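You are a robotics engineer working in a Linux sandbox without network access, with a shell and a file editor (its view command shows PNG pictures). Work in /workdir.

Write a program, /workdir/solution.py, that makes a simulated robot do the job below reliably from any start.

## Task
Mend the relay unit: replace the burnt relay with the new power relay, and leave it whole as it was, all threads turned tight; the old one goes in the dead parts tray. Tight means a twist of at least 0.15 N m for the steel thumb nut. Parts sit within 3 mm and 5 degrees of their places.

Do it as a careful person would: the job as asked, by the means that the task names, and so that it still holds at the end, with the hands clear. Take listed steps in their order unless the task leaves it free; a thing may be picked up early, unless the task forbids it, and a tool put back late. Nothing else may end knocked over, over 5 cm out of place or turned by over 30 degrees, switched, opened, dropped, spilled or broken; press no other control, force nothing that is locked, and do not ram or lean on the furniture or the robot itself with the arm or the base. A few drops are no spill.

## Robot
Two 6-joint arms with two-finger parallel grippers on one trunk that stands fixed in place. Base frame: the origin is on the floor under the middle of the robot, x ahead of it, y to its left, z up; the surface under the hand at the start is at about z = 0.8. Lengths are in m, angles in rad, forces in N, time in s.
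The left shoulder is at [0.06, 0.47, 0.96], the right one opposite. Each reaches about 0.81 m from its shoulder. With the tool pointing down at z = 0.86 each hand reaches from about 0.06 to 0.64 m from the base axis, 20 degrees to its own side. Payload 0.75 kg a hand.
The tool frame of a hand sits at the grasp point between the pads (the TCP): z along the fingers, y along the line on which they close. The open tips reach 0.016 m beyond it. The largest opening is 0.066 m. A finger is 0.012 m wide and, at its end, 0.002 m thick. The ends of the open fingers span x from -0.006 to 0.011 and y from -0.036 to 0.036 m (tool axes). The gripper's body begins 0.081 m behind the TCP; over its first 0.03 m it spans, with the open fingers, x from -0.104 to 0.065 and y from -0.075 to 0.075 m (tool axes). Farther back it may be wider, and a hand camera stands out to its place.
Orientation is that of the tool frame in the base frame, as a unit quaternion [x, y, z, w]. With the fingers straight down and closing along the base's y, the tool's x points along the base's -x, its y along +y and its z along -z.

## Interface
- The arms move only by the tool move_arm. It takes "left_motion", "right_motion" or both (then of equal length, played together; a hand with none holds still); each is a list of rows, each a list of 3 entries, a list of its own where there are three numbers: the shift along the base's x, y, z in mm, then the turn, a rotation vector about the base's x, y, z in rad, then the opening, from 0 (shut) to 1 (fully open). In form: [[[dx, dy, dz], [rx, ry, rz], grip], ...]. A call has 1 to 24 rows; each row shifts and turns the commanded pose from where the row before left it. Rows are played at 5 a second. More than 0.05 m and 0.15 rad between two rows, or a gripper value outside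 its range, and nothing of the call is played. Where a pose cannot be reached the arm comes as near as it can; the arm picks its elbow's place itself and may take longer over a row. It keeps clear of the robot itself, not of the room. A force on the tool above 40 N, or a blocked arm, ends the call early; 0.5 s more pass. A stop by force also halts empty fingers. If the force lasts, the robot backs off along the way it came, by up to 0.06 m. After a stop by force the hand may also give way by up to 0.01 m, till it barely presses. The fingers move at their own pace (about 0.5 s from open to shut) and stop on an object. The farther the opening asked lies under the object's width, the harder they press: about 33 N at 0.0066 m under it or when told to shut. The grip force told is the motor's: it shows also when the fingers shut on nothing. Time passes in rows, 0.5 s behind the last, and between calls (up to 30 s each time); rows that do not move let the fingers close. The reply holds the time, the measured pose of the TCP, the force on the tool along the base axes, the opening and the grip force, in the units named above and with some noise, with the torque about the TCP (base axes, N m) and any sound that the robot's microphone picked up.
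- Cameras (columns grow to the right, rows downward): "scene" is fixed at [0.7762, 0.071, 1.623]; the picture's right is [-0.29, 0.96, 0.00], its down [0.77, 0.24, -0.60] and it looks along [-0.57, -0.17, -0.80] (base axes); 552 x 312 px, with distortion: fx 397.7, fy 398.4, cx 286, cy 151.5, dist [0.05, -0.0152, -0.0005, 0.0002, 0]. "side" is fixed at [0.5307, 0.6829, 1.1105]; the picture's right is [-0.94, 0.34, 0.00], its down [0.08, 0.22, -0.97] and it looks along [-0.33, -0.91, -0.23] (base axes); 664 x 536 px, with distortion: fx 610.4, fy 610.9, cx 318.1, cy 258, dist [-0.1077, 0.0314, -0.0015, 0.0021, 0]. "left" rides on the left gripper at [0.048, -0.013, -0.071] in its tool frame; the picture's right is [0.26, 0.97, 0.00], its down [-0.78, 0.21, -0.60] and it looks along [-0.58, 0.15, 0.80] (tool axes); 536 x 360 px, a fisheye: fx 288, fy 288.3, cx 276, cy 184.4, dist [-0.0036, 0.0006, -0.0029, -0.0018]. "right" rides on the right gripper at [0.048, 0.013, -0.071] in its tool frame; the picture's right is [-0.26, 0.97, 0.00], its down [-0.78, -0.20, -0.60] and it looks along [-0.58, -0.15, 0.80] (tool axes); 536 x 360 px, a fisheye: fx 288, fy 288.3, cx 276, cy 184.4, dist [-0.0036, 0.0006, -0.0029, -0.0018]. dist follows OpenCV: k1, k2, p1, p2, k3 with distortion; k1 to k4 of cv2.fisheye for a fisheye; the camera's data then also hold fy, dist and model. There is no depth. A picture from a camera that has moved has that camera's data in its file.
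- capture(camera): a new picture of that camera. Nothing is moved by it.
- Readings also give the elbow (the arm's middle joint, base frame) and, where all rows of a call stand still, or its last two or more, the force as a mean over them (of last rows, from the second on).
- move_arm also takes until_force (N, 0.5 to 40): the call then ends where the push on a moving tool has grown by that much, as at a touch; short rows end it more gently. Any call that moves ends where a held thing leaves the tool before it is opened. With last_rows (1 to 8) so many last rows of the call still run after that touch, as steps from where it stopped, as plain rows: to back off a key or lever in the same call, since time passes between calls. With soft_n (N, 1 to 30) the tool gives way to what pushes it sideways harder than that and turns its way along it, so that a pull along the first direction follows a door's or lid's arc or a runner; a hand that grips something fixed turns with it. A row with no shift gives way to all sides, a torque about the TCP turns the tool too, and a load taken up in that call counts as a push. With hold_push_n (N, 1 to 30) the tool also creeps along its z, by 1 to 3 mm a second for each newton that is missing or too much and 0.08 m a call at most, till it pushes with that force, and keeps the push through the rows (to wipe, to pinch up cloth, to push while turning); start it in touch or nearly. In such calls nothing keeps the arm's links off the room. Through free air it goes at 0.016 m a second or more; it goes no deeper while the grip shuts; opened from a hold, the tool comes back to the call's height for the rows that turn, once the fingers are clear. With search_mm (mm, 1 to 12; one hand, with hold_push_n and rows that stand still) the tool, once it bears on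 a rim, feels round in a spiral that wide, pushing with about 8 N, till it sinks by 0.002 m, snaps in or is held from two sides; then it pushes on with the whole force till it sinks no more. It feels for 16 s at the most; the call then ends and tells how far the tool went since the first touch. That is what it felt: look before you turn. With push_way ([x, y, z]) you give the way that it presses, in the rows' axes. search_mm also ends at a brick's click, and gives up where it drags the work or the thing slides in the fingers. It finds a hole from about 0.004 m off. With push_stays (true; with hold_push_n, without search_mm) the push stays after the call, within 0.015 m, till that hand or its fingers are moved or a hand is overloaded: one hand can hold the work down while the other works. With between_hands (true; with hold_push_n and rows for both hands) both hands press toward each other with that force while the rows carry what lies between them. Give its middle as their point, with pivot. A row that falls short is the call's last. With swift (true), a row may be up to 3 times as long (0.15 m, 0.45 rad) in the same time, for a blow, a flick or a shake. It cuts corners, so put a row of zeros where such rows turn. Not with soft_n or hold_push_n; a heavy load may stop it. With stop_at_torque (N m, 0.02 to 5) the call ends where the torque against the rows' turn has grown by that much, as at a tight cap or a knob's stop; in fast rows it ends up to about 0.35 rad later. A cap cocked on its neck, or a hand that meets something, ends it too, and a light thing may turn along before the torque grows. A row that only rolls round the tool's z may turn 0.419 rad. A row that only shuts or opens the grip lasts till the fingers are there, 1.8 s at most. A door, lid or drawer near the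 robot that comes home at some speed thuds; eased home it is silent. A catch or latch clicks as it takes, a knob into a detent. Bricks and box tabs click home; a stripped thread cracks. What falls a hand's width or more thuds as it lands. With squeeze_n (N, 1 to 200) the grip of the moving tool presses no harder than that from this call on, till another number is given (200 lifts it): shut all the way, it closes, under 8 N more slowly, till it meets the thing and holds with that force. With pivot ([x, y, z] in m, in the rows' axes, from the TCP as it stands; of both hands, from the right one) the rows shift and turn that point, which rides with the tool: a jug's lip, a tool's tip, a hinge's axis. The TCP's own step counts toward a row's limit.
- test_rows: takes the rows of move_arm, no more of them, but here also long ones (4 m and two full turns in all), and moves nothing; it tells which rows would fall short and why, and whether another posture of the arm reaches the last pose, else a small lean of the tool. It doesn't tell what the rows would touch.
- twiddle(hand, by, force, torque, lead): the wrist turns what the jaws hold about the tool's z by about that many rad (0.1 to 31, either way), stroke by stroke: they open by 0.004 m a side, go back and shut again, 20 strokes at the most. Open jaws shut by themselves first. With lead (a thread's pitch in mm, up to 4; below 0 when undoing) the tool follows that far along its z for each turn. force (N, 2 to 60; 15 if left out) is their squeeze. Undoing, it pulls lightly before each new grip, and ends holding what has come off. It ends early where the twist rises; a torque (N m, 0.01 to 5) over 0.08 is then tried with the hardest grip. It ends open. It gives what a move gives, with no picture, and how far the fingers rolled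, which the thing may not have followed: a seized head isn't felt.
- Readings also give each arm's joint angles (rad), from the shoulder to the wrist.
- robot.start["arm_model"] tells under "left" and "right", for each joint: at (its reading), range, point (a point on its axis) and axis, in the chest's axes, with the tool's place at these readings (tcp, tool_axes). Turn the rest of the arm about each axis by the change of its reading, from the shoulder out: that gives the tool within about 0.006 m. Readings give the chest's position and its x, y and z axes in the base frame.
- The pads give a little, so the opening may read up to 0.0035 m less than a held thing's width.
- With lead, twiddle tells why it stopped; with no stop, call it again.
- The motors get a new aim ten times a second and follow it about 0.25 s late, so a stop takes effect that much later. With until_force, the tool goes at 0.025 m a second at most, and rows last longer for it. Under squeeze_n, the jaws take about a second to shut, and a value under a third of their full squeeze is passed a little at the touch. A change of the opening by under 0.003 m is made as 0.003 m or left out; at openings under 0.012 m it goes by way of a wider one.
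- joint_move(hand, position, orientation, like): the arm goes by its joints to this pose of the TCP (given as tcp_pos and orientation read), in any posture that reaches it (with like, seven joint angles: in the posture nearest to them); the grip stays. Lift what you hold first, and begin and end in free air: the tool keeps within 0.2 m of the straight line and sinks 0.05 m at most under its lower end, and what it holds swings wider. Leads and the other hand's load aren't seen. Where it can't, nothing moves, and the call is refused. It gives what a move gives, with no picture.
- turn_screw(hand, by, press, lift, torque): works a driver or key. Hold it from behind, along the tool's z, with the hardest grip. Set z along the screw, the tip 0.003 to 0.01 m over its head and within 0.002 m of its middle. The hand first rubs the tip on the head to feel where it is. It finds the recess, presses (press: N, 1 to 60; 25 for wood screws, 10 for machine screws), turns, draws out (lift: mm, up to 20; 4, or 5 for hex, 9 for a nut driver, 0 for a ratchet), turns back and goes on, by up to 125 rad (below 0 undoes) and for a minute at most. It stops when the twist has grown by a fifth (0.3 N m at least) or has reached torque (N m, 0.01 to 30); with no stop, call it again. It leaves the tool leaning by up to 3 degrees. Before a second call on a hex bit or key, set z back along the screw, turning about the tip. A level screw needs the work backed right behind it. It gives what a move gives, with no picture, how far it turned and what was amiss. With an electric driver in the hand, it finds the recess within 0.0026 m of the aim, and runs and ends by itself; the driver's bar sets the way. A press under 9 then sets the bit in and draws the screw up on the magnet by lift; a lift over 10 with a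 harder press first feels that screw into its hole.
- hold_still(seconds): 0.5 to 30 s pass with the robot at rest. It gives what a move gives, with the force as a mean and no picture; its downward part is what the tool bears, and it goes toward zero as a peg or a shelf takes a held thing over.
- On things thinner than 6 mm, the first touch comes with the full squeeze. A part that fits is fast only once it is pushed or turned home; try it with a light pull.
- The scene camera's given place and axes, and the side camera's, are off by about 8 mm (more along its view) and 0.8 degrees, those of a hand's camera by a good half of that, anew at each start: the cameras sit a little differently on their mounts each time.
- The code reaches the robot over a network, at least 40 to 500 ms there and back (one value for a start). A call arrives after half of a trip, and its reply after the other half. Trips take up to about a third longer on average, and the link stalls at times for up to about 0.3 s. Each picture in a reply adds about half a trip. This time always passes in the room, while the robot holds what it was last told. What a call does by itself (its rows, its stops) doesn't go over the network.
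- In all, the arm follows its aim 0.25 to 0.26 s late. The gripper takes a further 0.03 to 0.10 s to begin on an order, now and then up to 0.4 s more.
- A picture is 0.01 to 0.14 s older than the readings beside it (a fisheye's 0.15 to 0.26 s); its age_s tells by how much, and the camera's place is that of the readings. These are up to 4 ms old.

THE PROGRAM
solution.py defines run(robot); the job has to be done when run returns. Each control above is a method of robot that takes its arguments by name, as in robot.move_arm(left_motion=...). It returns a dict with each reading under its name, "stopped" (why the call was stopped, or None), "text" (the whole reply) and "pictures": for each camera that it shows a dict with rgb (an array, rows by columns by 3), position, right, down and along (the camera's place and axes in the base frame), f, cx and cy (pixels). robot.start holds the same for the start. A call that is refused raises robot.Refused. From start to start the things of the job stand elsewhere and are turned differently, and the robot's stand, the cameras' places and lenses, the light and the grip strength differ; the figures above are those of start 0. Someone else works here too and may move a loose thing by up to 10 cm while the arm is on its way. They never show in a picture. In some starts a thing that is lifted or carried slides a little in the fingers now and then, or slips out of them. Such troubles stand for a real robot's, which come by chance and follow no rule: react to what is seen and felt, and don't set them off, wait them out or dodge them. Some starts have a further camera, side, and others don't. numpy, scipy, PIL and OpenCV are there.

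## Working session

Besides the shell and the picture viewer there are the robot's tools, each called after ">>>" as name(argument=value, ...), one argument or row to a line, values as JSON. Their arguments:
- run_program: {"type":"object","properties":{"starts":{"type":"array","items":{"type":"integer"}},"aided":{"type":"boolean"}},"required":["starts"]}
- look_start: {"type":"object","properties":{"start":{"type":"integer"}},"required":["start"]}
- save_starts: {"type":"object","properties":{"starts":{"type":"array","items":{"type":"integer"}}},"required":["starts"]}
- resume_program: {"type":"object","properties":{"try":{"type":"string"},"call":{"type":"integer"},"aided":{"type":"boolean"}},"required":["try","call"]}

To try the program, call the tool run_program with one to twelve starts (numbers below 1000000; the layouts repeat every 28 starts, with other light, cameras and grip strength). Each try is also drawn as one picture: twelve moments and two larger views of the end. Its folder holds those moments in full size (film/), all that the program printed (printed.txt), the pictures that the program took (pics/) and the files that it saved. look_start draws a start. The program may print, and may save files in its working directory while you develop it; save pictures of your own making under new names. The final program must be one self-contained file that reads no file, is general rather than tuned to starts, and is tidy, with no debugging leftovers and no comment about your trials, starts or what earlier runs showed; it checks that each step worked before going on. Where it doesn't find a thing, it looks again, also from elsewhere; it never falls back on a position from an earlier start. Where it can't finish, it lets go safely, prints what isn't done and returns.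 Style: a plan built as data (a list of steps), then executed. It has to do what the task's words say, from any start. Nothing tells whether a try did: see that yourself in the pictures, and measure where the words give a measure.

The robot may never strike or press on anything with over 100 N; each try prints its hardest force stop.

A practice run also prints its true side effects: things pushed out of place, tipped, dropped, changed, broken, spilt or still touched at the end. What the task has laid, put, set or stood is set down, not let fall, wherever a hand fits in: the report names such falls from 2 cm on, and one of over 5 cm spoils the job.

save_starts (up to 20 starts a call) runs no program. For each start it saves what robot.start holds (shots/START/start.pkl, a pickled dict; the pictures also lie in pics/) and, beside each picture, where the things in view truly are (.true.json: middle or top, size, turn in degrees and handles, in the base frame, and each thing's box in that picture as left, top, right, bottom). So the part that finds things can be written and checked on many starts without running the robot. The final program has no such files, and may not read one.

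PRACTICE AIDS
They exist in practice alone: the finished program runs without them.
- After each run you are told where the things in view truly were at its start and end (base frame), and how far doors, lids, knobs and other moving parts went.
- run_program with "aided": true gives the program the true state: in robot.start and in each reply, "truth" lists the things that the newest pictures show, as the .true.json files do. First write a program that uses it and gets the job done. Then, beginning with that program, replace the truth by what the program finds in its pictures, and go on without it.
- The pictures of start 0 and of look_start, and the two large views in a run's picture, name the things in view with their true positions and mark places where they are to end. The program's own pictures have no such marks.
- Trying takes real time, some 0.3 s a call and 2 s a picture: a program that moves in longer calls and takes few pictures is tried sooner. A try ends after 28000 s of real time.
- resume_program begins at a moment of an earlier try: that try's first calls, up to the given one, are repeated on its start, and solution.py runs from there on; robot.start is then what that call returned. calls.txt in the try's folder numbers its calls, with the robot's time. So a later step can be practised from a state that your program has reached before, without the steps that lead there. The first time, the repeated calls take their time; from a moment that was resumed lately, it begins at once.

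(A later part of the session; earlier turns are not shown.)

```bash
cd /workdir && cat dev/x.py && cat dev/wrap.py && wc -l src/* && grep -n "shots \* low" src/*
```

```text
def yaws(job,nut):
    nut.hand.look(); p=job.stud(nut,0.085)[:3,3]; return tru('nut',p)+tru('relay unit')
def measure(job,index):
    nut=job.nuts[index]; h=job.use(nut.hand); job.ring_nut(nut,-WOUND); P('TWIST as found',yaws(job,nut))
    for tq in (0.1,0.1,0.13,0.15,0.165,0.165,None,None,0.2,0.23):
        r=job.stroke(nut,0.5,0.05,**({'stop_at_torque':tq} if tq else {})); P('TWIST',tq,r,yaws(job,nut))
    h.wind(0); h.settle(job.aim_at_nut(nut,0),0.001)
    r=h.link.call('twiddle',hand=h.hand,by=0.6,torque=0.2,lead=1.0,force=33); P('TWIST twiddle',[x[:400] for x in extra(r) if not x.startswith('truth')],r[h.hand+'_grip_force'])
    h.axis=h.read_pose()[:3,2]; h.set_grip(0.037); P('TWIST after',yaws(job,nut)); h.slide(UP*0.03)
PLAN=[PLAN[0],PLAN[1],PLAN[3],('measure',measure,1),PLAN[4],PLAN[5],PLAN[12],PLAN[13],PLAN[14],PLAN[15],PLAN[16]]
DROPS={4:(0.01,0.2),5:(0.01,0.2),6:(0.1,0.3),8:(0.1,0.3)}

# ---- development wrapper
import traceback,time as _time
class Proxy:
    def __init__(s,robot,n=0): s.r=robot; s.start=robot.start; s.Refused=robot.Refused; s.n=n; s.truth={}; s.t=robot.start.get('time',0)
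    def __getattr__(s,name):
        def f(**k):
            try: r=getattr(s.r,name)(**k)
            except s.Refused as e: P('   REFUSED',name,e); s.n+=1; raise
            s.n+=1; s.t=r.get('time',s.t)
            if name=='capture':
                s.seen=[t for t in r.get('truth',[]) if 'centre' in t]
            else:
                x=extra(r)
                x=[y[:130] for y in x if not y.startswith(('truth','stops so far'))]
                if x and x!=s.__dict__.get('last'): P('   !! #%d t%.0f'%(s.n,s.t),x)
                s.last=x
            return r
        return f
G={'k':0,'job':None}
def tru(name,near=None):
    T=[t for t in getattr(G['job'].link.robot,'seen',[]) if name in t['name']]
    if near is not None: T=sorted(T,key=lambda t:norm(np.array(t['centre'][:2])-near[:2]))[:1]
    return ' '.join('T[%s y%s t%s]'%(' '.join('%.0f'%(c*1000) for c in t['centre']),t['yaw'],t['tilt']) for t in T)
NAMES={'relay unit':'relay unit','dead parts tray':'tray','cover':'unit cover','thumb nut':'nut','new relay':'power relay','burnt relay':'burnt','relay holder':'holder'}
def mm(v): return '['+' '.join('%.1f'%x for x in np.ravel(v)*1000)+']'
def patch(cls,name,after=None,before=None):
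    old=getattr(cls,name)
    def new(self,*a,**k):
        c=before(self,*a,**k) if before else None
        r=old(self,*a,**k)
        if after: after(self,r,c,*a,**k)
        return r
    setattr(cls,name,new)
def now(): r=G['job'].link.robot; return '#%d t%.0f'%(r.n,r.t)
def _shot(s,r,c,*a,**k):
    G['k']+=1; r.k=G['k']; G['shot']=r
def _keep(r):
    d=dict(r.__dict__); d.pop('smooth'); d['hidden']=np.packbits(d['hidden']); keep('p%03d'%r.k,d=d)
patch(Arm,'shoot',_shot)
def _look(s,r,c):
    r.mount=s.mount; r.hold=s.hold if s.load else None; _keep(r)
    if s.load: P('   look p%03d'%r.k,s.load.name,'dhold',mm(gap(c,s.hold)),'hold',mm(s.hold[:3,3]),'fit %.2f/%d'%G.get('fit',(0,0)),tru(NAMES[s.load.name],s.tool[:3,3]))
patch(Hand,'look',_look,lambda s:s.hold)
_bf=best_fit
def best_fit(*a,**k):
    f=_bf(*a,**k); G['fit']=(f.score,f.count); G['last']=f; return f
def _refit(s,r,c,shot,guesses):
    P('   see p%03d'%shot.k,s.name,'OK' if r else 'FAIL','%.2f/%d'%G['fit'],'d',c is not None and mm(gap(c,G['last'].pose)),'at',mm(G['last'].pose[:3,3]),'%.1f'%np.degrees(heading(G['last'].pose)),tru(NAMES[s.name],G['last'].pose[:3,3]))
    shot.fit=G['last'].pose; shot.guess=c; shot.shape=(s.shape.points,s.shape.ways,s.shape.solids); _keep(shot)
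patch(Thing,'refit',_refit,lambda s,*a:s.pose)
def _creep(s,r,c,way,stride,force): P('   creep',s.hand[0],mm(way),r,'went',mm(s.tool[:3,3]-c),'F',s.read('force'),now())
patch(Arm,'creep',_creep,lambda s,*a:s.tool[:3,3])
def _go(s,r,c,goal,within=0.004,step=0):
    e=gap(s.tool,goal)
    if norm(e[:3])>within*1.6+0.0004 or norm(e[3:])>(0.02 if within<0.004 else 0.07): P('   go off',s.hand[0],within,mm(e),now())
patch(Arm,'go',_go)
patch(Arm,'find_axis',lambda s,r,c,end:P('   axis changed by',mm(s.axis-c),'sag',mm(s.axis-s.read_pose()[:3,2]),'tool z',mm(s.tool[:3,2])),lambda s,e:s.axis.copy())
patch(Hand,'grasp',lambda s,r,c,t:P('  grasp',s.hand,t.name,'w',s.width,'f',s.read('grip_force'),'hold',mm(s.hold[:3,3]),'moved',mm(s.tool[:3,3]-c),now()),lambda s,t:s.tool[:3,3])
patch(Arm,'set_grip',lambda s,r,c,w:w==0 and G.__setitem__('w',s.width))
patch(Hand,'release',lambda s,r,c,*a:P('  release',s.hand,c.name,mm(c.pose[:3,3]),'z',mm(c.pose[:3,2]),now()),lambda s,*a:s.load)
patch(Job,'stroke',lambda s,r,c,nut,angle,*a,**k:P('   stroke %.1f %.2f'%(nut.rise*1000,angle),r,'to %.2f'%(nut.hand.joints()[5]+angle/2),'err',mm(nut.hand.tool[:3,3]-s.aim_at_nut(nut,nut.rise)),now()),lambda s,nut,*a,**k:nut.hand.joints()[5])
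patch(Job,'misfit',lambda s,r,c,h,t,p,*a:P('  proud p%03d'%G['k'],t.name,mm(r),'%.2f/%d'%G['fit'],tru(NAMES[t.name],p()[:3,3])))
patch(Job,'find_relay',lambda s,r,c,h,t:P('  relay p%03d'%G['k'],t.name,t.fitted,mm(apply(t.pose,[0,0,0.0225])),'axis',t.pose[:3,2],'head %.0f'%np.degrees(heading(t.pose)),'merit %.2f'%G['merit'],tru(NAMES[t.name],t.pose[:3,3]),now()))
_ft=fit_tumbled
def fit_tumbled(shots,shape,turns,ground,*a):
    r=_ft(shots,shape,turns,ground,*a); nut=len(turns)==len(NUT_TURNS); name='thumb nut' if nut else 'cover'
    P('   sight p%03d'%G['k'],name,'%.2f/%d'%(r.score,r.count),'contrast %.2f'%steel_contrast(shots,apply(r.pose,shape.points)),mm(apply(r.pose,[0,0,0.0075 if nut else 0.064])),'tilt %.0f'%np.degrees(np.arccos(r.pose[2,2])),'head %.0f'%np.degrees(heading(r.pose)),tru(NAMES[name],r.pose[:3,3]),now())
    shot=G['shot']; shot.fit=r.pose; shot.shape=(shape.points,shape.ways,shape.solids); shot.ground=ground; _keep(shot); return r
def _lf(s,r,c,h,t,*a):
    r.truths=getattr(s.link.robot,'seen',[]); r.unit=s.unit.pose; r.last=t.pose; _keep(r)
patch(Job,'look_for',_lf)
patch(Job,'best_grip',lambda s,r,c,h,t:P('  best grip z',r[:3,2],'y',r[:3,1],'crowd %.0f'%(1000*s.crowding(t,r)),'roll %.1f'%h.roll_at(r)))
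patch(Job,'free_place',lambda s,r,c,h,t,*a:P('  place',t.name,h.hand,mm(r[:2])))
patch(Job,'tip_up',None,lambda s,*a:P('  tip up'))
patch(Arm,'feel_in',lambda s,r,c,f:P('   feel_in went',mm(s.tool[:3,3]-c),now()),lambda s,f:s.tool[:3,3])
patch(Job,'survey',lambda s,r,c,h,a:P('  cal',h.hand,np.degrees(h.offsets),mm(r[:3,3]),'%.1f'%np.degrees(heading(r)),tru('relay unit'),now()))
patch(Job,'find_burnt',lambda s,r,c:P('  socket',s.socket,tru('burnt')))
patch(Job,'steer',lambda s,r,c,h,p,*a:P('  lined',mm(gap(h.carried,p())),now()))
patch(Job,'seat',lambda s,r,c,h,p,*a:P('  seated',mm(gap(p,h.carried)),now()))
PLAN=[(e[0],getattr(Job,e[1].__name__ if e[1].__name__!='new' else 0),*e[2:]) for e in PLAN]
_mr=match_relay
def match_relay(*a):
    r=_mr(*a); G['merit']=r[1]; P('   match',[v[0].k for v in a[0]],'%.2f'%r[1]); return r
def print(*a):
    import builtins; builtins.print(*a); P('PRINT',now(),*a,'w',G.get('w'))
def dump(job,name):
    r,job.link.robot,rep,job.link.reply=job.link.robot,None,job.link.reply,None
    def st(o): return {k:v for k,v in o.__dict__.items() if k not in('link',)}
    things=[job.unit,job.tray,job.cover,*job.nuts,job.relay,job.burnt,job.holder]
    d=dict(n=r.n,k=G['k'],hands=[{**st(h),'load':things.index(h.load) if h.load else None} for h in job.hands],
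           things=[{k:(v.hand if k=='hand' and v else v) for k,v in st(t).items() if k in('pose','fitted','stud','hand','spot','lost','rise')} for t in things],
           bench=st(job.bench),rest={k:v for k,v in st(job).items() if isinstance(v,(np.ndarray,int,float,type(None)))},start={k:r.start[k] for k in r.start if k!='pictures'},cams={c:{k:v for k,v in p.items() if k!='rgb'} for c,p in r.start['pictures'].items()})
    job.link.robot,job.link.reply=r,rep; keep(name,**d)
def load(robot,path):
    d=pickle.load(open(path,'rb')); p=Proxy(robot,d['n']); G['k']=d['k']; reply=robot.start; p.start={**d['start'],'pictures':d['cams']}
    job=Job(p); job.link.reply=reply; things=[job.unit,job.tray,job.cover,*job.nuts,job.relay,job.burnt,job.holder]
    for h,s in zip(job.hands,d['hands']): h.__dict__.update({**s,'load':None if s['load'] is None else things[s['load']]})
    for t,s in zip(things,d['things']):
        t.__dict__.update(s)
        if s.get('hand'): t.hand=job.hands[HANDS.index(s['hand'])]
    job.bench.__dict__.update(d['bench']); job.__dict__.update(d['rest']); job.mark(job.cover,job.cover.fitted)
    if 'spare' in d['rest']: job.cover.spot=pose(spin(-np.pi/2),job.spare-UP*0.024); job.unit.fitted=job.tray.fitted=False; job.old=1
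    return job
RESUME=None; STOP=99; DROPS={}; SEED=0
_play=Arm.play
def _dropping(s,steps,**o):
    if s.load and G.get('drop') is not None and not o and not (s.load.fitted and s.load.name!='cover'):
        for i,st in enumerate(steps):
            G['drop']-=norm(st[:3])
            if G['drop']<0:
                G['drop']=None; w=s.width
                if i: _play(s,steps[:i])
                s.grip=(w+0.008)/0.066; _play(s,list(steps[i:i+1])+[np.zeros(6)]*3); s.grip=0.0
                P('INJECTED DROP',s.load.name,mm(s.carried[:3,3]),now()); return _play(s,np.zeros((4,6)))
    return _play(s,steps,**o)
Arm.play=_dropping
def run(robot):
    first=RESUME[1] if RESUME else 0
    job=G['job']=load(robot,'/workdir/runs/%s/c%02d.pkl'%RESUME) if RESUME else Job(Proxy(robot))
    first+=getattr(job,'old',0); G['rng']=np.random.default_rng(int(abs(robot.start['right_tcp_pos'][0])*1e4)+SEED)
    try:
        for index,entry in enumerate(PLAN[:STOP]):
            if index<first: continue
            G['drop']=G['rng'].uniform(*DROPS[index]) if index in DROPS else None
            dump(job,'c%02d'%index); P('STEP',index,entry[0],now())
            if not attempt(job,*entry):
                job.let_go(); print('Not done:',entry[0]); return
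        dump(job,'c%02d'%min(STOP,len(PLAN))); print('Done',now())
    except Exception: P(traceback.format_exc()); raise
   93 src/a_geom.py
  495 src/b_vision.py
  145 src/b_vision2.py
  266 src/c_arm.py
   51 src/d_cal.py
  187 src/e_hand.py
  825 src/f_job.py
 2062 total
src/f_job.py:162:            for shot in shots * low:
```

```bash
cd /workdir && cat src/f_job.py
```

```text
# ---------------------------------------------------------------- the job

SURVEY = [(0.06, 0.19, 0, 0), (0.05, 0.16, 1.2, 0), (0.05, 0.17, -1.2, 0),
          (0.09, 0.2, 0.3, 0.3), (0.02, 0.18, -0.5, -0.25), (0.03, 0.16, 0, 0)]
RELAY_VIEWS = [(0.09, 0), (0.08, 0.9), (0.06, 1.8), (0.08, -0.9), (0.05, -1.8), (0.04, 0.3), (0.08, 2.6), (0.11, 1.3)]
NUT_TURNS = [spin(way) @ rot([tilt, 0, 0]) for tilt, count in ((0, 1), (0.8, 8), (np.pi / 2, 18), (np.pi, 1))
             for way in np.arange(count) * 2 * np.pi / count]
COVER_TILTS = [np.eye(3)] + [rot(np.multiply(axis, tilt)) for axis in COMPASS[1:] for tilt in (0.25, 0.5, 0.75)]
COVER_ROOM = [(-0.045, 0.085), (0.045, 0.085)]
YARD_ROOM = [(0, 0.05), (0.07, 0.08), (0.14, 0.06)]
LOWEST = [-np.inf, -np.inf, BENCH + 0.0045]
ALONG = spin(np.pi) @ DOWN
LEAD = MM / (2 * np.pi)
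THREAD = 0.006
WOUND = 2.75
TIGHT = 0.165


def gripper_hull(opening):
    """Points on the underside of the gripper's body and on its fingers (tool frame), and the room each needs."""
    body = np.mgrid[-104:65:13j, -75:75:11j, -81:-81:1j].reshape(3, -1).T
    camera = np.mgrid[30:68:3j, -8:34:3j, -58:-58:1j].reshape(3, -1).T
    fingers = [(x, side * (opening / MM / 2 + y), z) for z in np.arange(15, -67, -4.5) for side in (-1, 1)
               for x in np.linspace(0.36 * z - 7, 12 - 0.18 * z, 4) for y in (1.6 - 0.1 * z, 10 - 0.52 * z)]
    points = np.vstack([body, camera, fingers]) * MM
    return points, np.interp(-points[:, 2], [-0.016, 0.06], [0.003, 0.012])


GRIPPER = gripper_hull(0.042)


class Job:
    """The steps of the job. Each may be called again after a mishap and goes on from there."""

    def __init__(self, robot):
        self.link = Link(robot)
        self.right, self.left = self.hands = [Hand(self.link, hand) for hand in HANDS]
        self.bench = Bench()
        self.unit = Thing("relay unit", cover_shape((0, 0)), 0.085, 0.15)
        self.tray = Thing("dead parts tray", tray_shape(), 0.024, 0.1)
        self.holder = Thing("relay holder", holder_shape(), 0.008, 0.06)
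        self.cover, self.nuts = Cover(), [Nut(stud) for stud in STUDS]
        self.relay, self.burnt = Relay(burnt=False), Relay(burnt=True)
        self.socket = None
        self.chance = np.random.default_rng(0)

    # ---- keeping track

    def mark(self, part, fitted):
        """Notes that a part has left or joined the unit, which changes the unit's looks."""
        part.fitted = fitted
        if self.cover.fitted:
            self.unit.shape = cover_shape([nut.rise if nut.fitted else None for nut in self.nuts])
            self.unit.level = 0.085
        else:
            odd = "burnt" if self.burnt.fitted else "good" if self.relay.fitted else "empty"
            self.unit.shape = open_shape([odd if i == self.socket else "good" for i in range(3)])
            self.unit.level = 0.029

    def others(self, part):
        """The things that stand about, other than this one."""
        things = [self.unit, self.tray, self.holder, self.cover, *self.nuts, self.relay, self.burnt]
        return [thing for thing in things if thing is not part and thing.pose is not None and not thing.fitted]

    def free_place(self, hand, part, discs, wish, promised=()):
        """A point on the bench with room for a part, clear also of the spots promised to other parts."""
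        taken = [(thing.pose[:3, 3], thing.berth) for thing in self.others(part)]
        taken += [(other.spot[:3, 3], other.berth + 0.03) for other in promised]
        return self.bench.place_for(discs, hand.shoulder, wish, taken)

    def ground(self, points):
        """These points, dropped onto the unit or the bench."""
        over = (np.abs(apply(inv(self.unit.pose), points)[..., :2]) < [0.09, 0.06]).all(-1)
        return points * [1, 1, 0] + np.multiply.outer(BENCH + over * self.unit.level, UP)

    def use(self, hand):
        """Gets the other hand out of the way."""
        (self.left if hand is self.right else self.right).rest()
        return hand

    # ---- finding things

    def mask_alikes(self, picture, thing):
        """Masks what could be taken for the thing."""
        poses = []
        if isinstance(thing, Nut):
            poses = [self.stud(nut, 0.085) if nut.fitted else nut.pose for nut in self.nuts if nut is not thing]
            if not self.relay.fitted:
                picture.hide(apply(self.relay.pose, self.relay.shape.points), 3)
        elif isinstance(thing, Relay) and self.socket is not None:
            poses = [self.socket_pose(index) for index in range(3) if index != self.socket]
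            poses += [self.relay.pose] * (thing is self.burnt)
        for T in poses:
            picture.hide(apply(T, thing.shape.points), 3)
        return picture

    def look_for(self, hand, thing, point, back, height, roll):
        """A picture around a point; a hand with a load looks past it."""
        if hand.load:
            hand.travel(hand.view(point, 0.02, height, roll, 0.1), 0.02)
        else:
            hand.grip = 1.0
            hand.travel(hand.view(point, back, height, roll), 0.02)
        return self.mask_alikes(hand.look(), thing)

    def find_flat(self, hand, thing, span=0.13):
        """Finds the unit or the tray around its last place."""
        near = thing.standing(thing.pose)
        for roll, height in ((0, 1.03), (1.2, 1.0), (-1.2, 1.0), (2.5, 1.0), (0, 1.1)):
            shot = self.look_for(hand, thing, near[:3, 3], 0.09, height, roll)
            if thing.refit(shot, spot_flat(shot, thing.shape, thing.level, near, span)):
                return
        raise Trouble(f"the {thing.name} is not to be seen")

    def find_holder(self):
        """Looks for the holder beside the new relay; if it does not show, that whole place is avoided."""
        near = shift(*self.relay.pose[:2, 3], BENCH)
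        for roll in (0, 1.2, -1.2):
            shot = self.look_for(self.right, self.holder, near[:3, 3], 0.05, 0.99, roll)
            squares = spot_flat(shot, self.holder.shape, self.holder.level, near, 0.11)[:3]
            if self.holder.refit(shot, [T @ pose(spin(turn * np.pi / 2)) for T in squares for turn in range(4)]):
                return
        self.bench.votes[self.bench.distances(near[:3, 3]) < 0.09] = -1

    def look_round(self, hand, part, point, back, height):
        """Pictures of a point from three sides."""
        turn = self.chance.uniform(-0.4, 0.4)
        return [self.look_for(hand, part, point, back, height, turn + roll) for roll in (-1.7, 0, 1.7)]

    def steel_patches(self, nut, shots, last):
        """Where lone patches of a nut's colour lie; first those that are near its last place and show often."""
        places = [place - UP * 0.011 for shot in shots for level in (0.011, 0.096)
                  for place, _, _ in patches_of(shot, nut, np.r_[last[:2], BENCH + level], 0.3)]
        places = [place for place in places if abs(self.ground(place)[2] - place[2]) < 0.01]
        return sorted(places, key=lambda place: norm((place - last)[:2])
                      - 0.1 * sum(norm(place - other) < 0.012 for other in places))[:9]

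    def nut_leads(self, nut):
        """Where a nut may rest, and within what span: on its stud, at a patch of its colour, in the tray."""
        last = self.stud(nut, 0.085)[:3, 3] if nut.fitted else nut.pose[:3, 3]
        if nut.fitted:
            yield last, 0.01
        for count, near in enumerate(np.r_[last[:2], BENCH] + np.multiply(COMPASS, 0.15)):
            if nut.hand.distance(shift(*near)) < 0.64 and near[0] > 0.22:
                for place in self.steel_patches(nut, self.look_round(nut.hand, nut, near, 0.04, 1.03), last):
                    yield place, 0.016
            if count == 0 and norm((self.tray.pose[:3, 3] - last)[:2]) < 0.2:
                yield apply(self.tray.pose, UP * 0.005), 0.06

    def find_nut(self, nut):
        """Finds a nut's pose, however it lies; it may sit on its stud."""
        self.find_flat(nut.hand, self.unit)
        on_stud, searched = [self.stud(nut, height) for height in (0.085, 0.088, 0.091, 0.096)], []
        for near, span in self.nut_leads(nut):
            if nut.hand.distance(shift(*near)) > 0.66 or any(norm(near - place) < 0.012 for place in searched):
                continue
            searched.append(near)
            low = near[2] < BENCH + 0.04
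            shots = self.look_round(nut.hand, nut, near, 0.02, 0.95 if low else 0.985)
            for shot in shots * low:
                shot.hide(apply(self.unit.pose, COVER_HULL), 2)
            fit = fit_tumbled(shots, nut.shape, NUT_TURNS, grid(near, span, 0.002), 0.002, (4, 3, 2, 2),
                              () if low else on_stud)
            nut.pose, last = fit.pose, nut.pose
            contrast = 0.6 if self.in_tray(nut) else steel_contrast(shots, apply(fit.pose, nut.shape.points))
            if fit.count > 60 and fit.score + contrast / 2 > 0.93:
                off = gap(on_stud[0], fit.pose)
                nut.rise, nut.lost = np.clip(off[2], 0, THREAD), False
                return self.mark(nut, norm(off[:2]) < 0.004 and abs(off[2]) < 0.009 and fit.pose[2, 2] > 0.95)
            nut.pose = last
        raise Trouble("the thumb nut is not to be seen")

    def find_cover(self):
        """Finds the loose cover's pose; it may lean on the unit."""
        last = self.cover.pose
        turns = [spin(heading(last) + turn) @ tilt for turn in np.arange(-0.6, 0.61, 0.15) for tilt in COVER_TILTS]
        turns += [spin(heading(last) + side * turn) for turn in np.arange(0.75, 1.6, 0.15) for side in (-1, 1)]
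        ground = np.vstack([grid([*last[:2, 3], BENCH + z], 0.112, 0.008) for z in (0, 0.024, 0.048, 0.072, 0.096)])
        for height in (1.08, 1.04, 1.12):
            shots = self.look_round(self.right, self.cover, ground.mean(0), 0.06, height)
            fit = fit_tumbled(shots, self.cover.shape, turns, ground, 0.008, (12, 8, 5, 3, 2, 2))
            if fit.score > 0.62:
                self.cover.pose = fit.pose
                return
        raise Trouble("the cover is not to be seen")

    def relay_leads(self, hand, relay):
        """Places where a relay may be: where it was, then patches of its colour anywhere."""
        near = np.r_[self.unit.pose[:2, 3] + [0.05, -0.2], BENCH + 0.02]
        if relay.pose is not None:
            near = self.ground((relay.pose @ relay.middle)[:3, 3]) + UP * 0.02
            yield near
        for picture in self.overviews():
            for place, _, _ in patches_of(self.mask_alikes(picture, relay), relay, near, 0.6)[:3]:
                if hand.distance(shift(*place)) < 0.66:
                    yield place

    def find_relay(self, hand, relay):
        """Finds a relay's pose, however it lies, from the three views that show most of its colour."""
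        for near in self.relay_leads(hand, relay):
            hand, sightings = self.use(hand), []
            for count, (back, roll) in enumerate(RELAY_VIEWS):
                shot = self.look_for(hand, relay, near, back, max(near[2] + 0.12, 0.95), roll)
                for near, blob, area in patches_of(shot, relay, near, 0.04 if sightings else 0.15)[:1]:
                    sightings.append((area, shot, blob))
                views = [view[1:] for view in sorted(sightings, key=lambda view: -view[0])[:3]]
                if count == 2 and not views:
                    break
                if count >= 4 and len(views) == 3 and any(view[0] is shot or count == 4 for view in views):
                    T, merit = match_relay(views, relay.colour, near)
                    if merit > (0.8 if relay is self.relay and count < 7 else 0.6):
                        relay.pose = self.read_label(relay, [view[0] for view in views], T) if T[2, 2] > 0.95 else T
                        relay.lost = False
                        off = np.ones(6) if self.socket is None else gap(self.socket_pose(), relay.pose)
                        return self.mark(relay, norm(off[:3]) < 0.006 and T[2, 2] > 0.95)
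        raise Trouble(f"the {relay.name} is not to be seen")

    def read_label(self, relay, shots, T):
        """An upright relay's pose, turned so that the label's bold line is on its +y side."""
        guesses = [levelled(T) @ pose(spin(turn)) for turn in (0, np.pi / 2)]
        views = [(shot, shot.pose) for shot in shots]
        T = best_fit(relay.shape, views, guesses, [0.004] * 3 + [0.02, 0.02, 0.1]).pose
        bold = np.nansum([shade(shot, T, -6.5, -2.5) - shade(shot, T, 2.5, 6.5) for shot in shots])
        return T if bold > 0 else T @ pose(spin(np.pi))

    def find(self, hand, thing):
        if isinstance(thing, Nut):
            self.find_nut(thing)
        elif isinstance(thing, Relay):
            self.find_relay(hand, thing)
        elif thing is self.cover:
            self.find_cover()
        else:
            self.find_flat(hand, thing)

    # ---- working by sight

    def approach(self, hand, thing, goal, rises=(0.065, 0.03)):
        """Brings the hand over goal(), which hangs on the thing's pose, by sight. Returns the last picture."""
        opening, confirmed = hand.grip, False
        for _ in range(4):
            for rise in rises:
                hand.grip, aim, last = opening, goal(), thing.pose
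                hand.travel(hand.leaned(shift(z=rise) @ aim), 0.003)
                shot = hand.look()
                if not thing.refit(shot, [last]) and not confirmed:
                    thing.lost = isinstance(thing, Part)
                    (self.set_upright if isinstance(thing, (Nut, Relay)) else self.find)(hand, thing)
                    confirmed = norm(gap(last, thing.pose)[:2]) < 0.004
                    break
                if norm(gap(aim, goal())[:2]) > 0.012:
                    break
            else:
                return shot
        raise Trouble(f"the {thing.name} does not stay in sight")

    def pick(self, hand, part, grip):
        """Takes a standing part; grip() is the tool's pose for that."""
        hand.grip = (part.width + 0.02) / 0.066
        self.approach(hand, part, grip)
        part.lost = True
        hand.close_in(grip())
        hand.grasp(part)
        hand.lift(0.02)
        hand.look()

    def steer(self, hand, place, level=0.0):
        """Shifts the load sideways, by sight of both it and the unit, till it is in line with place() at this level."""
        for _ in range(4):
            if not self.unit.refit(hand.look(), [self.unit.pose]):
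                raise Trouble("the unit is not where it was")
            way = (apply(place(), UP * level) - apply(hand.carried, UP * level)) * [1, 1, 0]
            if norm(way) < 0.0005:
                break
            hand.settle(hand.tool[:3, 3] + way, 0.0004)

    def line_up(self, hand, place):
        hand.go(hand.leaned(place() @ inv(hand.hold), place()[:3, 3]), 0.0007)
        self.steer(hand, place)

    def seat(self, hand, place, clear, entered, force):
        """Lowers the load from a clear height till it has entered its place; where it catches, feels round."""
< truncated lines 285-485 >
...t_nut(self, nut, rise):
        """Where the tool has to be, as it points now, for a nut that is this far undone."""
        return self.stud(nut, 0.0945 + rise)[:3, 3] - nut.hand.tool[:3, 2] * 0.0105

    def ring_nut(self, nut, end):
        """Puts the open fingers round a nut, with the wrist wound up to this angle."""
        hand = nut.hand
        hand.grip = 0.56
        self.approach(hand, self.unit, lambda: self.stud(nut, 0.085) @ self.nut_grip(nut), (0.045, 0.028))
        grip = self.stud(nut, 0.085) @ self.nut_grip(nut)
        hand.go(shift(z=0.024) @ grip, 0.002)
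        hand.find_axis(end)
        hand.go(turned(hand.tool, swing_to(hand.tool[:3, 2], grip[:3, 2])), 0.002)
        hand.settle(self.aim_at_nut(nut, 0.022), 0.001)
        if not hand.creep(self.aim_at_nut(nut, nut.rise) - hand.tool[:3, 3], 0.007, 7):
            raise Trouble("something is in the way of the fingers at the nut")

    def stroke(self, nut, angle, pace=0.4, **options):
        """Winds back, takes the nut, turns it and lets go; tells whether a rising twist ended the turn."""
        hand = nut.hand
        hand.wind(-angle / 2 - 0.1 * np.sign(angle), -angle / 2)
        self.unit.refit(hand.look(), [self.unit.pose])
        hand.settle(self.aim_at_nut(nut, nut.rise), 0.001)
        hand.pinch(nut)
        before, axis = hand.joints()[5], hand.axis
        reply = hand.play(hand.rolls(angle, -angle * LEAD, pace), **options)
        nut.rise = np.clip(nut.rise - (hand.joints()[5] - before) * LEAD, 0, THREAD)
        self.mark(nut, True)
        hand.set_grip(0.037)
        if reply["stopped"]:
            hand.play([np.r_[0, 0, 0, swing_to(hand.axis, axis)], np.zeros(6)])
        return bool(reply["stopped"])

    def unscrew(self, nut):
        """Undoes a nut, stroke by stroke, until a light pull lifts it off its stud."""
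        hand = nut.hand
        self.ring_nut(nut, WOUND)
        for _ in range(16):
            self.stroke(nut, -2 * WOUND)
            if nut.rise == THREAD:
                hand.wind(0)
                hand.settle(self.aim_at_nut(nut, nut.rise), 0.0007)
                nut.pose = self.stud(nut, 0.085 + nut.rise)
                hand.grasp(nut)
                if hand.creep(UP * 0.013, 0.002, 8):
                    return self.mark(nut, False)
                hand.load = None
                hand.set_grip(0.037)
        raise Trouble("the nut does not come off")

    def fetch_nut(self, nut):
        self.fetch(self.use(nut.hand), nut)
        if nut.fitted:
            self.unscrew(nut)

    def take_nut_off(self, index):
        nut = self.nuts[index]
        self.fetch_nut(nut)
        nut.hand.put_down(nut.spot)

    def put_nut_on(self, index):
        nut = self.nuts[index]
        self.fetch_nut(nut)
        self.approach(nut.hand, self.unit, lambda: self.stud(nut, 0.098) @ inv(nut.hand.hold), (0.028,))
        self.line_up(nut.hand, lambda: self.stud(nut, 0.102))
        self.seat(nut.hand, self.stud(nut, 0.091), 0.01, 0.002, 6)
        nut.hand.release(0.02)
        nut.rise = THREAD
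        self.mark(nut, True)

    def screw_down(self, nut):
        """Long strokes would roll the fingers off a tight nut, so the last ones are short and slow."""
        met, stiff = 0, False
        for _ in range(32):
            if nut.rise > 0.0002 and not stiff:
                stiff = self.stroke(nut, min(2 * WOUND, nut.rise / LEAD - 0.6), stop_at_torque=0.1)
            else:
                stiff = self.stroke(nut, 0.5, 0.05, stop_at_torque=TIGHT)
                met += stiff
            if met == 2:
                self.stroke(nut, 0.45, 0.05)
                self.stroke(nut, 0.45, 0.05)
                return
        raise Trouble("the nut does not get tight")

    def tighten_nut(self, index):
        """Turns a nut down till it is tight; one that has given trouble is put on afresh, unless it is down."""
        nut = self.nuts[index]
        hand = self.use(nut.hand)
        if nut.lost and not hand.load:
            self.find_nut(nut)
            if nut.rise > 0.002 or not nut.fitted:
                self.put_nut_on(index)
        elif not nut.fitted:
            self.put_nut_on(index)
        nut.lost = True
        self.ring_nut(nut, -WOUND)
        self.screw_down(nut)
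        hand.slide(UP * 0.03)
        if self.misfit(hand, nut, lambda: self.stud(nut, 0.085), 0.0003)[2] > 0.002:
            raise Trouble("the nut is not down on the cover")
        nut.lost = False

    # ---- the cover

    def cover_grip(self):
        """The tool's pose in the cover's frame: on the handle, leaned to reach high over the unit."""
        high = self.unit.pose @ shift(z=0.092)
        T = high @ pose(ALONG, UP * 0.1035)
        return inv(high) @ self.right.leaned(T, apply(T, [0.009, 0, 0.016]), T[:3, 1])

    def pick_cover(self):
        """Takes the loose cover from the bench, or from the unit if it has fallen back there."""
        hand, grip = self.right, self.cover_grip()
        if self.cover.lost:
            self.find_cover()
        self.pick(hand, self.cover, lambda: hand.within_roll(self.cover.pose @ grip))
        if norm(gap(hand.carried, self.unit.pose)[:2]) < 0.17:
            hand.lift(BENCH + 0.087 - hand.carried[2, 3])

    def take_cover_off(self):
        hand = self.use(self.right)
        if self.cover.fitted:
            hand.grip = 0.5
            self.approach(hand, self.unit, lambda: self.unit.pose @ self.cover_grip())
            hand.close_in(self.unit.pose @ self.cover_grip())
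            self.cover.pose = self.unit.pose
            hand.grasp(self.cover)
            self.mark(self.cover, False)
            hand.lift(0.087)
        elif not hand.load:
            self.pick_cover()
        hand.put_down(self.cover.spot)

    def put_cover_on(self):
        """The held cover hides the unit, so the unit is measured first."""
        hand = self.use(self.right)
        if hand.load or self.cover.lost:
            self.take_cover_off()
        hand.grip = 0.7
        self.approach(hand, self.unit, lambda: self.unit.pose @ self.cover_grip(), (0.065, 0.045))
        self.pick_cover()
        hand.travel(self.unit.pose @ shift(z=0.088) @ inv(hand.hold), 0.002)
        hand.look()
        hand.go(self.unit.pose @ shift(z=0.083) @ inv(hand.hold), 0.0007)
        for height in (0.06, 0.04, 0.021):
            if not hand.creep(apply(self.unit.pose, UP * height) - hand.carried[:3, 3], 0.007, 6):
                raise Trouble("the cover catches on something")
            hand.look()
        hand.go(self.unit.pose @ shift(z=0.02) @ inv(hand.hold), 0.0006)
        self.seat(hand, self.unit.pose, 0.018, 0.004, 6)
        hand.release()
        self.mark(self.cover, True)

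    # ---- the swap

    def socket_pose(self, index=None):
        """The pose of a relay that sits in this socket, or else in the burnt one's."""
        x, y = SOCKETS[self.socket if index is None else index]
        return self.unit.pose @ shift(x * MM, y * MM, 0.032)

    def find_burnt(self):
        """The burnt relay is the one whose top is dark."""
        hand = self.use(self.right)
        hand.grip = 1.0
        for x, y in ((0.03, -0.028), (0.04, -0.045), (0.015, -0.015)):
            shot = self.approach(hand, self.unit, lambda: self.unit.pose @ pose(ALONG, [x, y, 0]), (0.165,))
            shades = [shade(shot, self.socket_pose(index), -7, 7) for index in range(3)]
            if not np.isnan(shades).any() and np.diff(np.sort(shades))[0] > 0.5:
                self.socket = int(np.argmin(shades))
                return self.mark(self.burnt, True)
        raise Trouble("no relay looks burnt")

    def take_seated(self, relay):
        """Grips a relay that sits in the socket."""
        hand, grip = self.right, pose(ALONG, UP * 0.043)
        hand.grip = 0.62
        self.approach(hand, self.unit, lambda: self.socket_pose() @ grip)
        relay.pose = self.socket_pose()
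        hand.close_in(hand.leaned(relay.pose @ grip))
        hand.grasp(relay)

    def pull_burnt(self):
        """Rocks the relay out under a light pull; a straight pull would lift the unit."""
        hand = self.use(self.right)
        if self.burnt.lost:
            self.find_relay(hand, self.burnt)
        if not self.burnt.fitted:
            return
        if not hand.load:
            self.take_seated(self.burnt)
        foot, still = UP * -0.035, np.zeros(6)
        for angle in np.repeat([0.05, 0.08, 0.1, 0.1, 0.1, 0.12, 0.12, 0.12], 2) * ([1, -1] * 8):
            for _ in range(4):
                if hand.read("force")[2] > -9:
                    hand.play([np.r_[UP * 0.0016, 0, 0, 0], still])
            if hand.carried[2, 3] > self.burnt.pose[2, 3] + 0.011:
                self.mark(self.burnt, False)
                hand.creep(UP * 0.03, 0.01, 14)
                return
            turn = self.unit.pose[:3, 0] * angle
            rock = np.r_[foot - rot(turn) @ foot, turn] / 2
            hand.play([rock, rock, still, still, -rock, -rock, still])
        hand.release()
        raise Trouble("the burnt relay does not come out")

    def hand_over(self):
        """The hands meet in a V; the left takes the relay by the faces that the right leaves free."""
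        give = spin(1.4) @ rot([0, -0.96, 0]) @ -UP
        take = give * [1, -1, 1]
        across = unit(np.cross(give, take))
        self.left.rest()
        self.left.grip, ahead = 1.0, (self.unit.pose[0, 3] + self.tray.pose[0, 3]) / 2
        self.right.travel(pose(np.c_[across, np.cross(give, across), give], [ahead, -0.014, 1.0]), 0.003)
        self.burnt.pose = self.right.carried
        tip = apply(self.burnt.pose, UP * 0.025) + take * 0.004
        grip = pose(np.c_[np.cross(take, across), -across, take], tip) @ inv(PAD)
        self.left.travel(grip @ shift(z=-0.07), 0.003)
        self.left.go(grip, 0.002, 0.012)
        self.left.grasp(self.burnt)
        self.right.release(0.06)

    def in_tray(self, part):
        return (np.abs((inv(self.tray.pose) @ part.pose @ part.middle)[:3, 3]) < [0.06, 0.045, 0.035]).all()

    def bin_burnt(self):
        """The left hand, which reaches the tray, lays the burnt relay in it."""
        left, right, burnt = self.left, self.right, self.burnt
        if not left.load and not right.load:
            self.find_relay(min(self.hands, key=lambda hand: hand.distance(burnt.pose)), burnt)
            if burnt.fitted:
                self.pull_burnt()
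            else:
                hand = self.use(left if left.distance(burnt.pose) < 0.62 else right)
                grip = self.best_grip(hand, burnt)
                if self.in_tray(burnt) and self.crowding(burnt, grip) > 0.002:
                    return
                self.take_tumbled(hand, burnt, grip)
        if not left.load:
            self.hand_over()
        elif right.load:
            right.release(0.06)
        self.use(left)
        self.find_flat(left, self.tray)
        centre = np.r_[self.tray.pose[:2, 3], BENCH]
        R = squared(left.view(centre, 0, BENCH) @ left.hold, UP)[:3, :3]
        left.put_down(burnt.shape.resting(R, centre + UP * 0.005))
        shot = self.look_for(left, self.tray, centre, 0.05, 0.97, 0)
        floor = shot.colours(shot.pixels(grid(centre + UP * 0.005, 0.04, 0.002))).mean(1)
        if np.mean(floor < 0.5 * np.percentile(floor, 75)) < 0.08:
            raise Trouble("the burnt relay does not show in the tray")

    def plug_relay(self):
        """Sets the new relay's pins in the socket, pushes it home, tries it with a light pull and sets it square."""
        hand, relay = self.use(self.right), self.relay
        self.fetch(hand, relay)
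        if not relay.fitted:
            self.approach(hand, self.unit, lambda: self.socket_pose() @ inv(hand.hold), (0.074, 0.04))
            self.line_up(hand, lambda: self.socket_pose() @ shift(z=0.013))
            self.seat(hand, self.socket_pose(), 0.012, 0.0065, 9)
            self.mark(relay, True)
        if not hand.load:
            self.take_seated(relay)
        self.steer(hand, self.socket_pose, 0.035)
        hand.creep(UP * (self.socket_pose()[2, 3] - 0.001 - hand.carried[2, 3]), 0.003, 30)
        if hand.creep(UP * 0.007, 0.003, 5):
            raise Trouble("the socket does not hold the new relay")
        self.steer(hand, self.socket_pose, 0.035)
        hand.release(0.04)
        if norm(self.misfit(hand, relay, self.socket_pose, 0.001)) > 0.002:
            relay.lost = True
            raise Trouble("the new relay is not home")

    # ---- the end

    def stand_clear(self):
        for hand in self.hands:
            hand.rest()

    def loosen(self):
        """Opens fingers that a mishap has left shut on something they do not carry."""
        for hand in self.hands:
            if not hand.load and hand.grip == 0:
                hand.set_grip(hand.width + 0.014)

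    def let_go(self):
        """Sets down whatever is held, on free bench, and takes the hands away."""
        for hand in self.hands:
            try:
                self.loosen()
                if hand.load:
                    part = hand.load
                    room = COVER_ROOM if part is self.cover else [(0, 0.05)]
                    point = self.free_place(hand, part, room, hand.tool[:3, 3])
                    hand.put_down(part.shape.resting(hand.carried[:3, :3], point))
                hand.rest()
            except (Trouble, self.link.robot.Refused) as trouble:
                print(f"The {hand.hand} hand could not clear away: {trouble}")


PLAN = [
    ("find the unit and calibrate the hands", Job.calibrate),
    ("map the bench", Job.map_bench),
    ("stand the new relay up", Job.stand_relay),
    ("choose places for the parts", Job.choose_spots),
    ("take off the left nut", Job.take_nut_off, 0),
    ("take off the right nut", Job.take_nut_off, 1),
    ("take off the cover", Job.take_cover_off),
    ("find the burnt relay", Job.find_burnt),
    ("pull out the burnt relay", Job.pull_burnt),
    ("lay the burnt relay in the tray", Job.bin_burnt),
    ("plug in the new relay", Job.plug_relay),
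    ("put the cover on", Job.put_cover_on),
    ("put the right nut on", Job.put_nut_on, 1),
    ("tighten the right nut", Job.tighten_nut, 1),
    ("put the left nut on", Job.put_nut_on, 0),
    ("tighten the left nut", Job.tighten_nut, 0),
    ("take the hands away", Job.stand_clear),
]
TRIES = 5


def attempt(job, title, step, *arguments):
    for _ in range(TRIES):
        try:
            job.loosen()
            step(job, *arguments)
            return True
        except (Trouble, job.link.robot.Refused) as trouble:
            print(f"Could not {title}: {trouble}.")
    return False


def run(robot):
    job = Job(robot)
    for index, entry in enumerate(PLAN):
        if not attempt(job, *entry):
            job.let_go()
            print("Not done:", "; ".join(entry[0] for entry in PLAN[index:]))
            return
    print("The relay unit is mended.")
```

```bash
cd /workdir && cat src/e_hand.py
```

```text
# ---------------------------------------------------------------- things

class Thing:
    """Something on the bench. Its clearest outline lies at `level`; other things keep `berth` away from it."""

    pose, fitted, lost = None, False, False

    def __init__(self, name, shape, level, berth):
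        self.name, self.shape, self.level, self.berth = name, shape, level, berth

    def standing(self, T):
        return pose(spin(heading(T)), [*T[:2, 3], BENCH])

    def refit(self, shot, guesses):
        """Takes the best pose that the picture bears out; tells whether there is one."""
        tilt = 0.04 if self.lost else 0.007
        guesses = [shift(*way) @ self.standing(T) for T in guesses for way in np.multiply(COMPASS, 0.004)]
        fit = best_fit(self.shape, [(shot, shot.pose)], guesses, [0.006, 0.006, 0.003, tilt, tilt, 0.05])
        if fit.score > 0.65 and fit.count > 35:
            self.pose = fit.pose
        return self.pose is fit.pose


class Part(Thing):
    """A thing that is carried. It is `fitted` to the unit, or loose; `lost` when its pose has to be found anew.

    The fingers find it `width` wide, or up to `wider` more, and carry it at the height `carry`; `slop` tells
    how far it may shift in them. It waits at its `spot`. A small part is gripped round its `middle`, on one
    of its `faces`, or up to `leeway` beside it, and drops the last `tip` radians by itself when it is tipped up;
    its `colour` shows as a patch whose size lies between its `areas` (square mm).
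    """

    fitted, spot, wider = True, None, 0.006

    def standing(self, T):
        return T if self.lost else levelled(T)


class Cover(Part):
    width, carry, slop = 0.0125, 0.99, [0.002, 0.001, 0.002, 0.02, 0.06, 0.02]

    def __init__(self):
        super().__init__("cover", cover_shape(), 0.085, 0.11)


class Nut(Part):
    """A thumb nut; on its stud it is undone by `rise`."""

    width, carry, slop = 0.022, 0.946, [0.003, 0.001, 0.002, 0.01, 0.012, 0.001]
    middle, faces, leeway, tip, areas = shift(z=0.01), 12, 0.001, 0.2, (180, 800)

    def __init__(self, stud):
        super().__init__("thumb nut", nut_shape(), 0.015, 0.025)
        self.stud, self.rise, self.hand, self.colour = np.array(stud) * MM, 0.0, None, Picture.steel


class Relay(Part):
    width, carry = 0.0227, 0.97
    middle, faces, leeway, tip, areas = RELAY_MIDDLE, 4, 0.007, 0.0, (300, 2000)

    def __init__(self, burnt):
        super().__init__("burnt relay" if burnt else "new relay", relay_shape(not burnt), 0.045, 0.03)
        if burnt:
            self.colour, self.slop, self.wider = Picture.brown, None, 0.03
        else:
            self.colour, self.slop, self.fitted = Picture.orange, [0.003, 0.001, 0.003, 0.02, 0.06, 0.02], False


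# ---------------------------------------------------------------- hands

PAD = shift(0.004, 0, 0.016)


class Hand(Arm):
    """An arm and its load; `hold` is the load's pose in the tool frame."""

    def __init__(self, link, hand):
        super().__init__(link, hand)
        self.load, self.hold = None, None

    def play(self, steps, **options):
        reply = super().play(steps, **options)
        surprise = reply["stopped"] and not options
        if surprise:
            self.link.call("hold_still", seconds=1.0)
        if self.load and self.width < 0.6 * self.load.width:
            thing, self.load = self.load, None
            thing.pose, thing.lost = self.carried, True
            self.set_grip(thing.width + 0.014)
            self.slide(UP * 0.03)
            raise Trouble(f"the {thing.name} slipped out of the {self.hand} hand")
        if surprise:
            raise Trouble(f"the {self.hand} arm was stopped: {reply['stopped']}")
        return reply

    @property
    def carried(self):
        return self.tool @ self.hold

    def look(self):
        """A steady picture; the load is measured in it, then masked."""
        self.link.call("hold_still", seconds=0.5)
        shot = self.shoot()
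        if self.load and self.load.slop:
            guesses = [shift(*self.tool[2, :3] * -sunk * MM) @ self.hold for sunk in (0, 2.5, 5, 7.5, 10, 12.5)]
            fit = best_fit(self.load.shape, [(shot, self.mount)], guesses, self.load.slop)
            if fit.score > 0.7:
                self.hold = fit.pose
        if self.load:
            shot.hide(apply(self.carried, self.load.shape.points), 5)
        return shot

    def view(self, point, back, height, roll=0.0, aside=0.0):
        """A pose for looking at a point: so far back and aside from it, at this height."""
        R = spin(self.bearing(point) + roll)
        return self.leaned(pose(R @ DOWN, np.r_[point[:2], height] - R @ [back, aside, 0]), spare=0.008)

    def within_roll(self, T):
        """This pose, rolled just enough to keep the wrist off its stops."""
        roll = self.roll_at(T)
        return T @ pose(spin(np.clip(roll, -2.95, 2.95) - roll))

    def travel(self, goal, within=0.004, floor=None):
        """Goes to a pose; a longer way leads up, across above the floor, and down."""
        floor = floor or (self.load.carry if self.load else 0.942)
        here = self.tool
        way = gap(here, goal)
        if norm(way[:2]) > 0.015 or norm(way[3:]) > 0.3:
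            for T in (here, goal):
                if T[2, 3] < floor - 0.005:
                    self.go(self.leaned(shift(z=floor - T[2, 3]) @ T), 0.008)
        self.go(goal, within)

    def rest(self):
        point = self.shoulder + [0.27, 0.08 * np.sign(self.shoulder[1]), 0.1]
        if norm(self.tool[:3, 3] - point) > 0.03:
            self.travel(self.view(point, 0, point[2]), 0.02)

    def pinch(self, thing):
        """Shuts the fingers and checks by their width that the thing is between them."""
        opening = self.width
        self.set_grip(0)
        if not -0.003 < self.width - thing.width < thing.wider:
            self.set_grip(opening)
            self.slide(-0.03 * self.tool[:3, 2])
            raise Trouble(f"the {self.hand} fingers missed the {thing.name}")

    def grasp(self, thing):
        self.pinch(thing)
        self.load, self.hold, thing.lost = thing, inv(self.tool) @ thing.pose, False

    def lift(self, height):
        """Lifts the load just taken; one that sticks is set back and let go."""
        start, part = self.tool[2, 3], self.load
        if not self.creep(UP * height, 0.008, 14):
            self.creep(UP * (start - self.tool[2, 3]), 0.005, 5)
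            self.release()
            part.lost = True
            raise Trouble(f"the {part.name} sticks")

    def close_in(self, grip, run=0.025, short=0.003):
        """Goes the last part of the way to a grip along the fingers, feeling for obstacles."""
        self.travel(grip @ shift(z=-run), 0.0008)
        if not self.creep(grip[:3, 3] - self.tool[:3, 3], 0.007, 5):
            self.slide(-0.001 * grip[:3, 2])
            if norm(grip[:3, 3] - self.tool[:3, 3]) > short + 0.001:
                self.slide(-run * grip[:3, 2])
                raise Trouble(f"something is in the way of the {self.hand} fingers")

    def release(self, back=0.03):
        """Lets go, and backs off along the fingers."""
        self.load.pose, self.load = self.carried, None
        self.set_grip(self.width + 0.016)
        self.slide(-back * self.tool[:3, 2])

    def put_down(self, place, floor=None):
        """Lowers the load until it bears on its place, and lets go."""
        self.travel(self.leaned(shift(z=0.022) @ place @ inv(self.hold)), 0.003, floor)
        self.look()
        height = self.carried[2, 3] - place[2, 3]
        if self.creep(-UP * (height - 0.008), 0.006, 5) and self.creep(-UP * 0.02, 0.002, 4.5):
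            raise Trouble(f"the {self.load.name} found nothing to stand on")
        if self.carried[2, 3] - place[2, 3] > 0.016:
            raise Trouble(f"something is in the way of the {self.load.name}")
        self.release()
```

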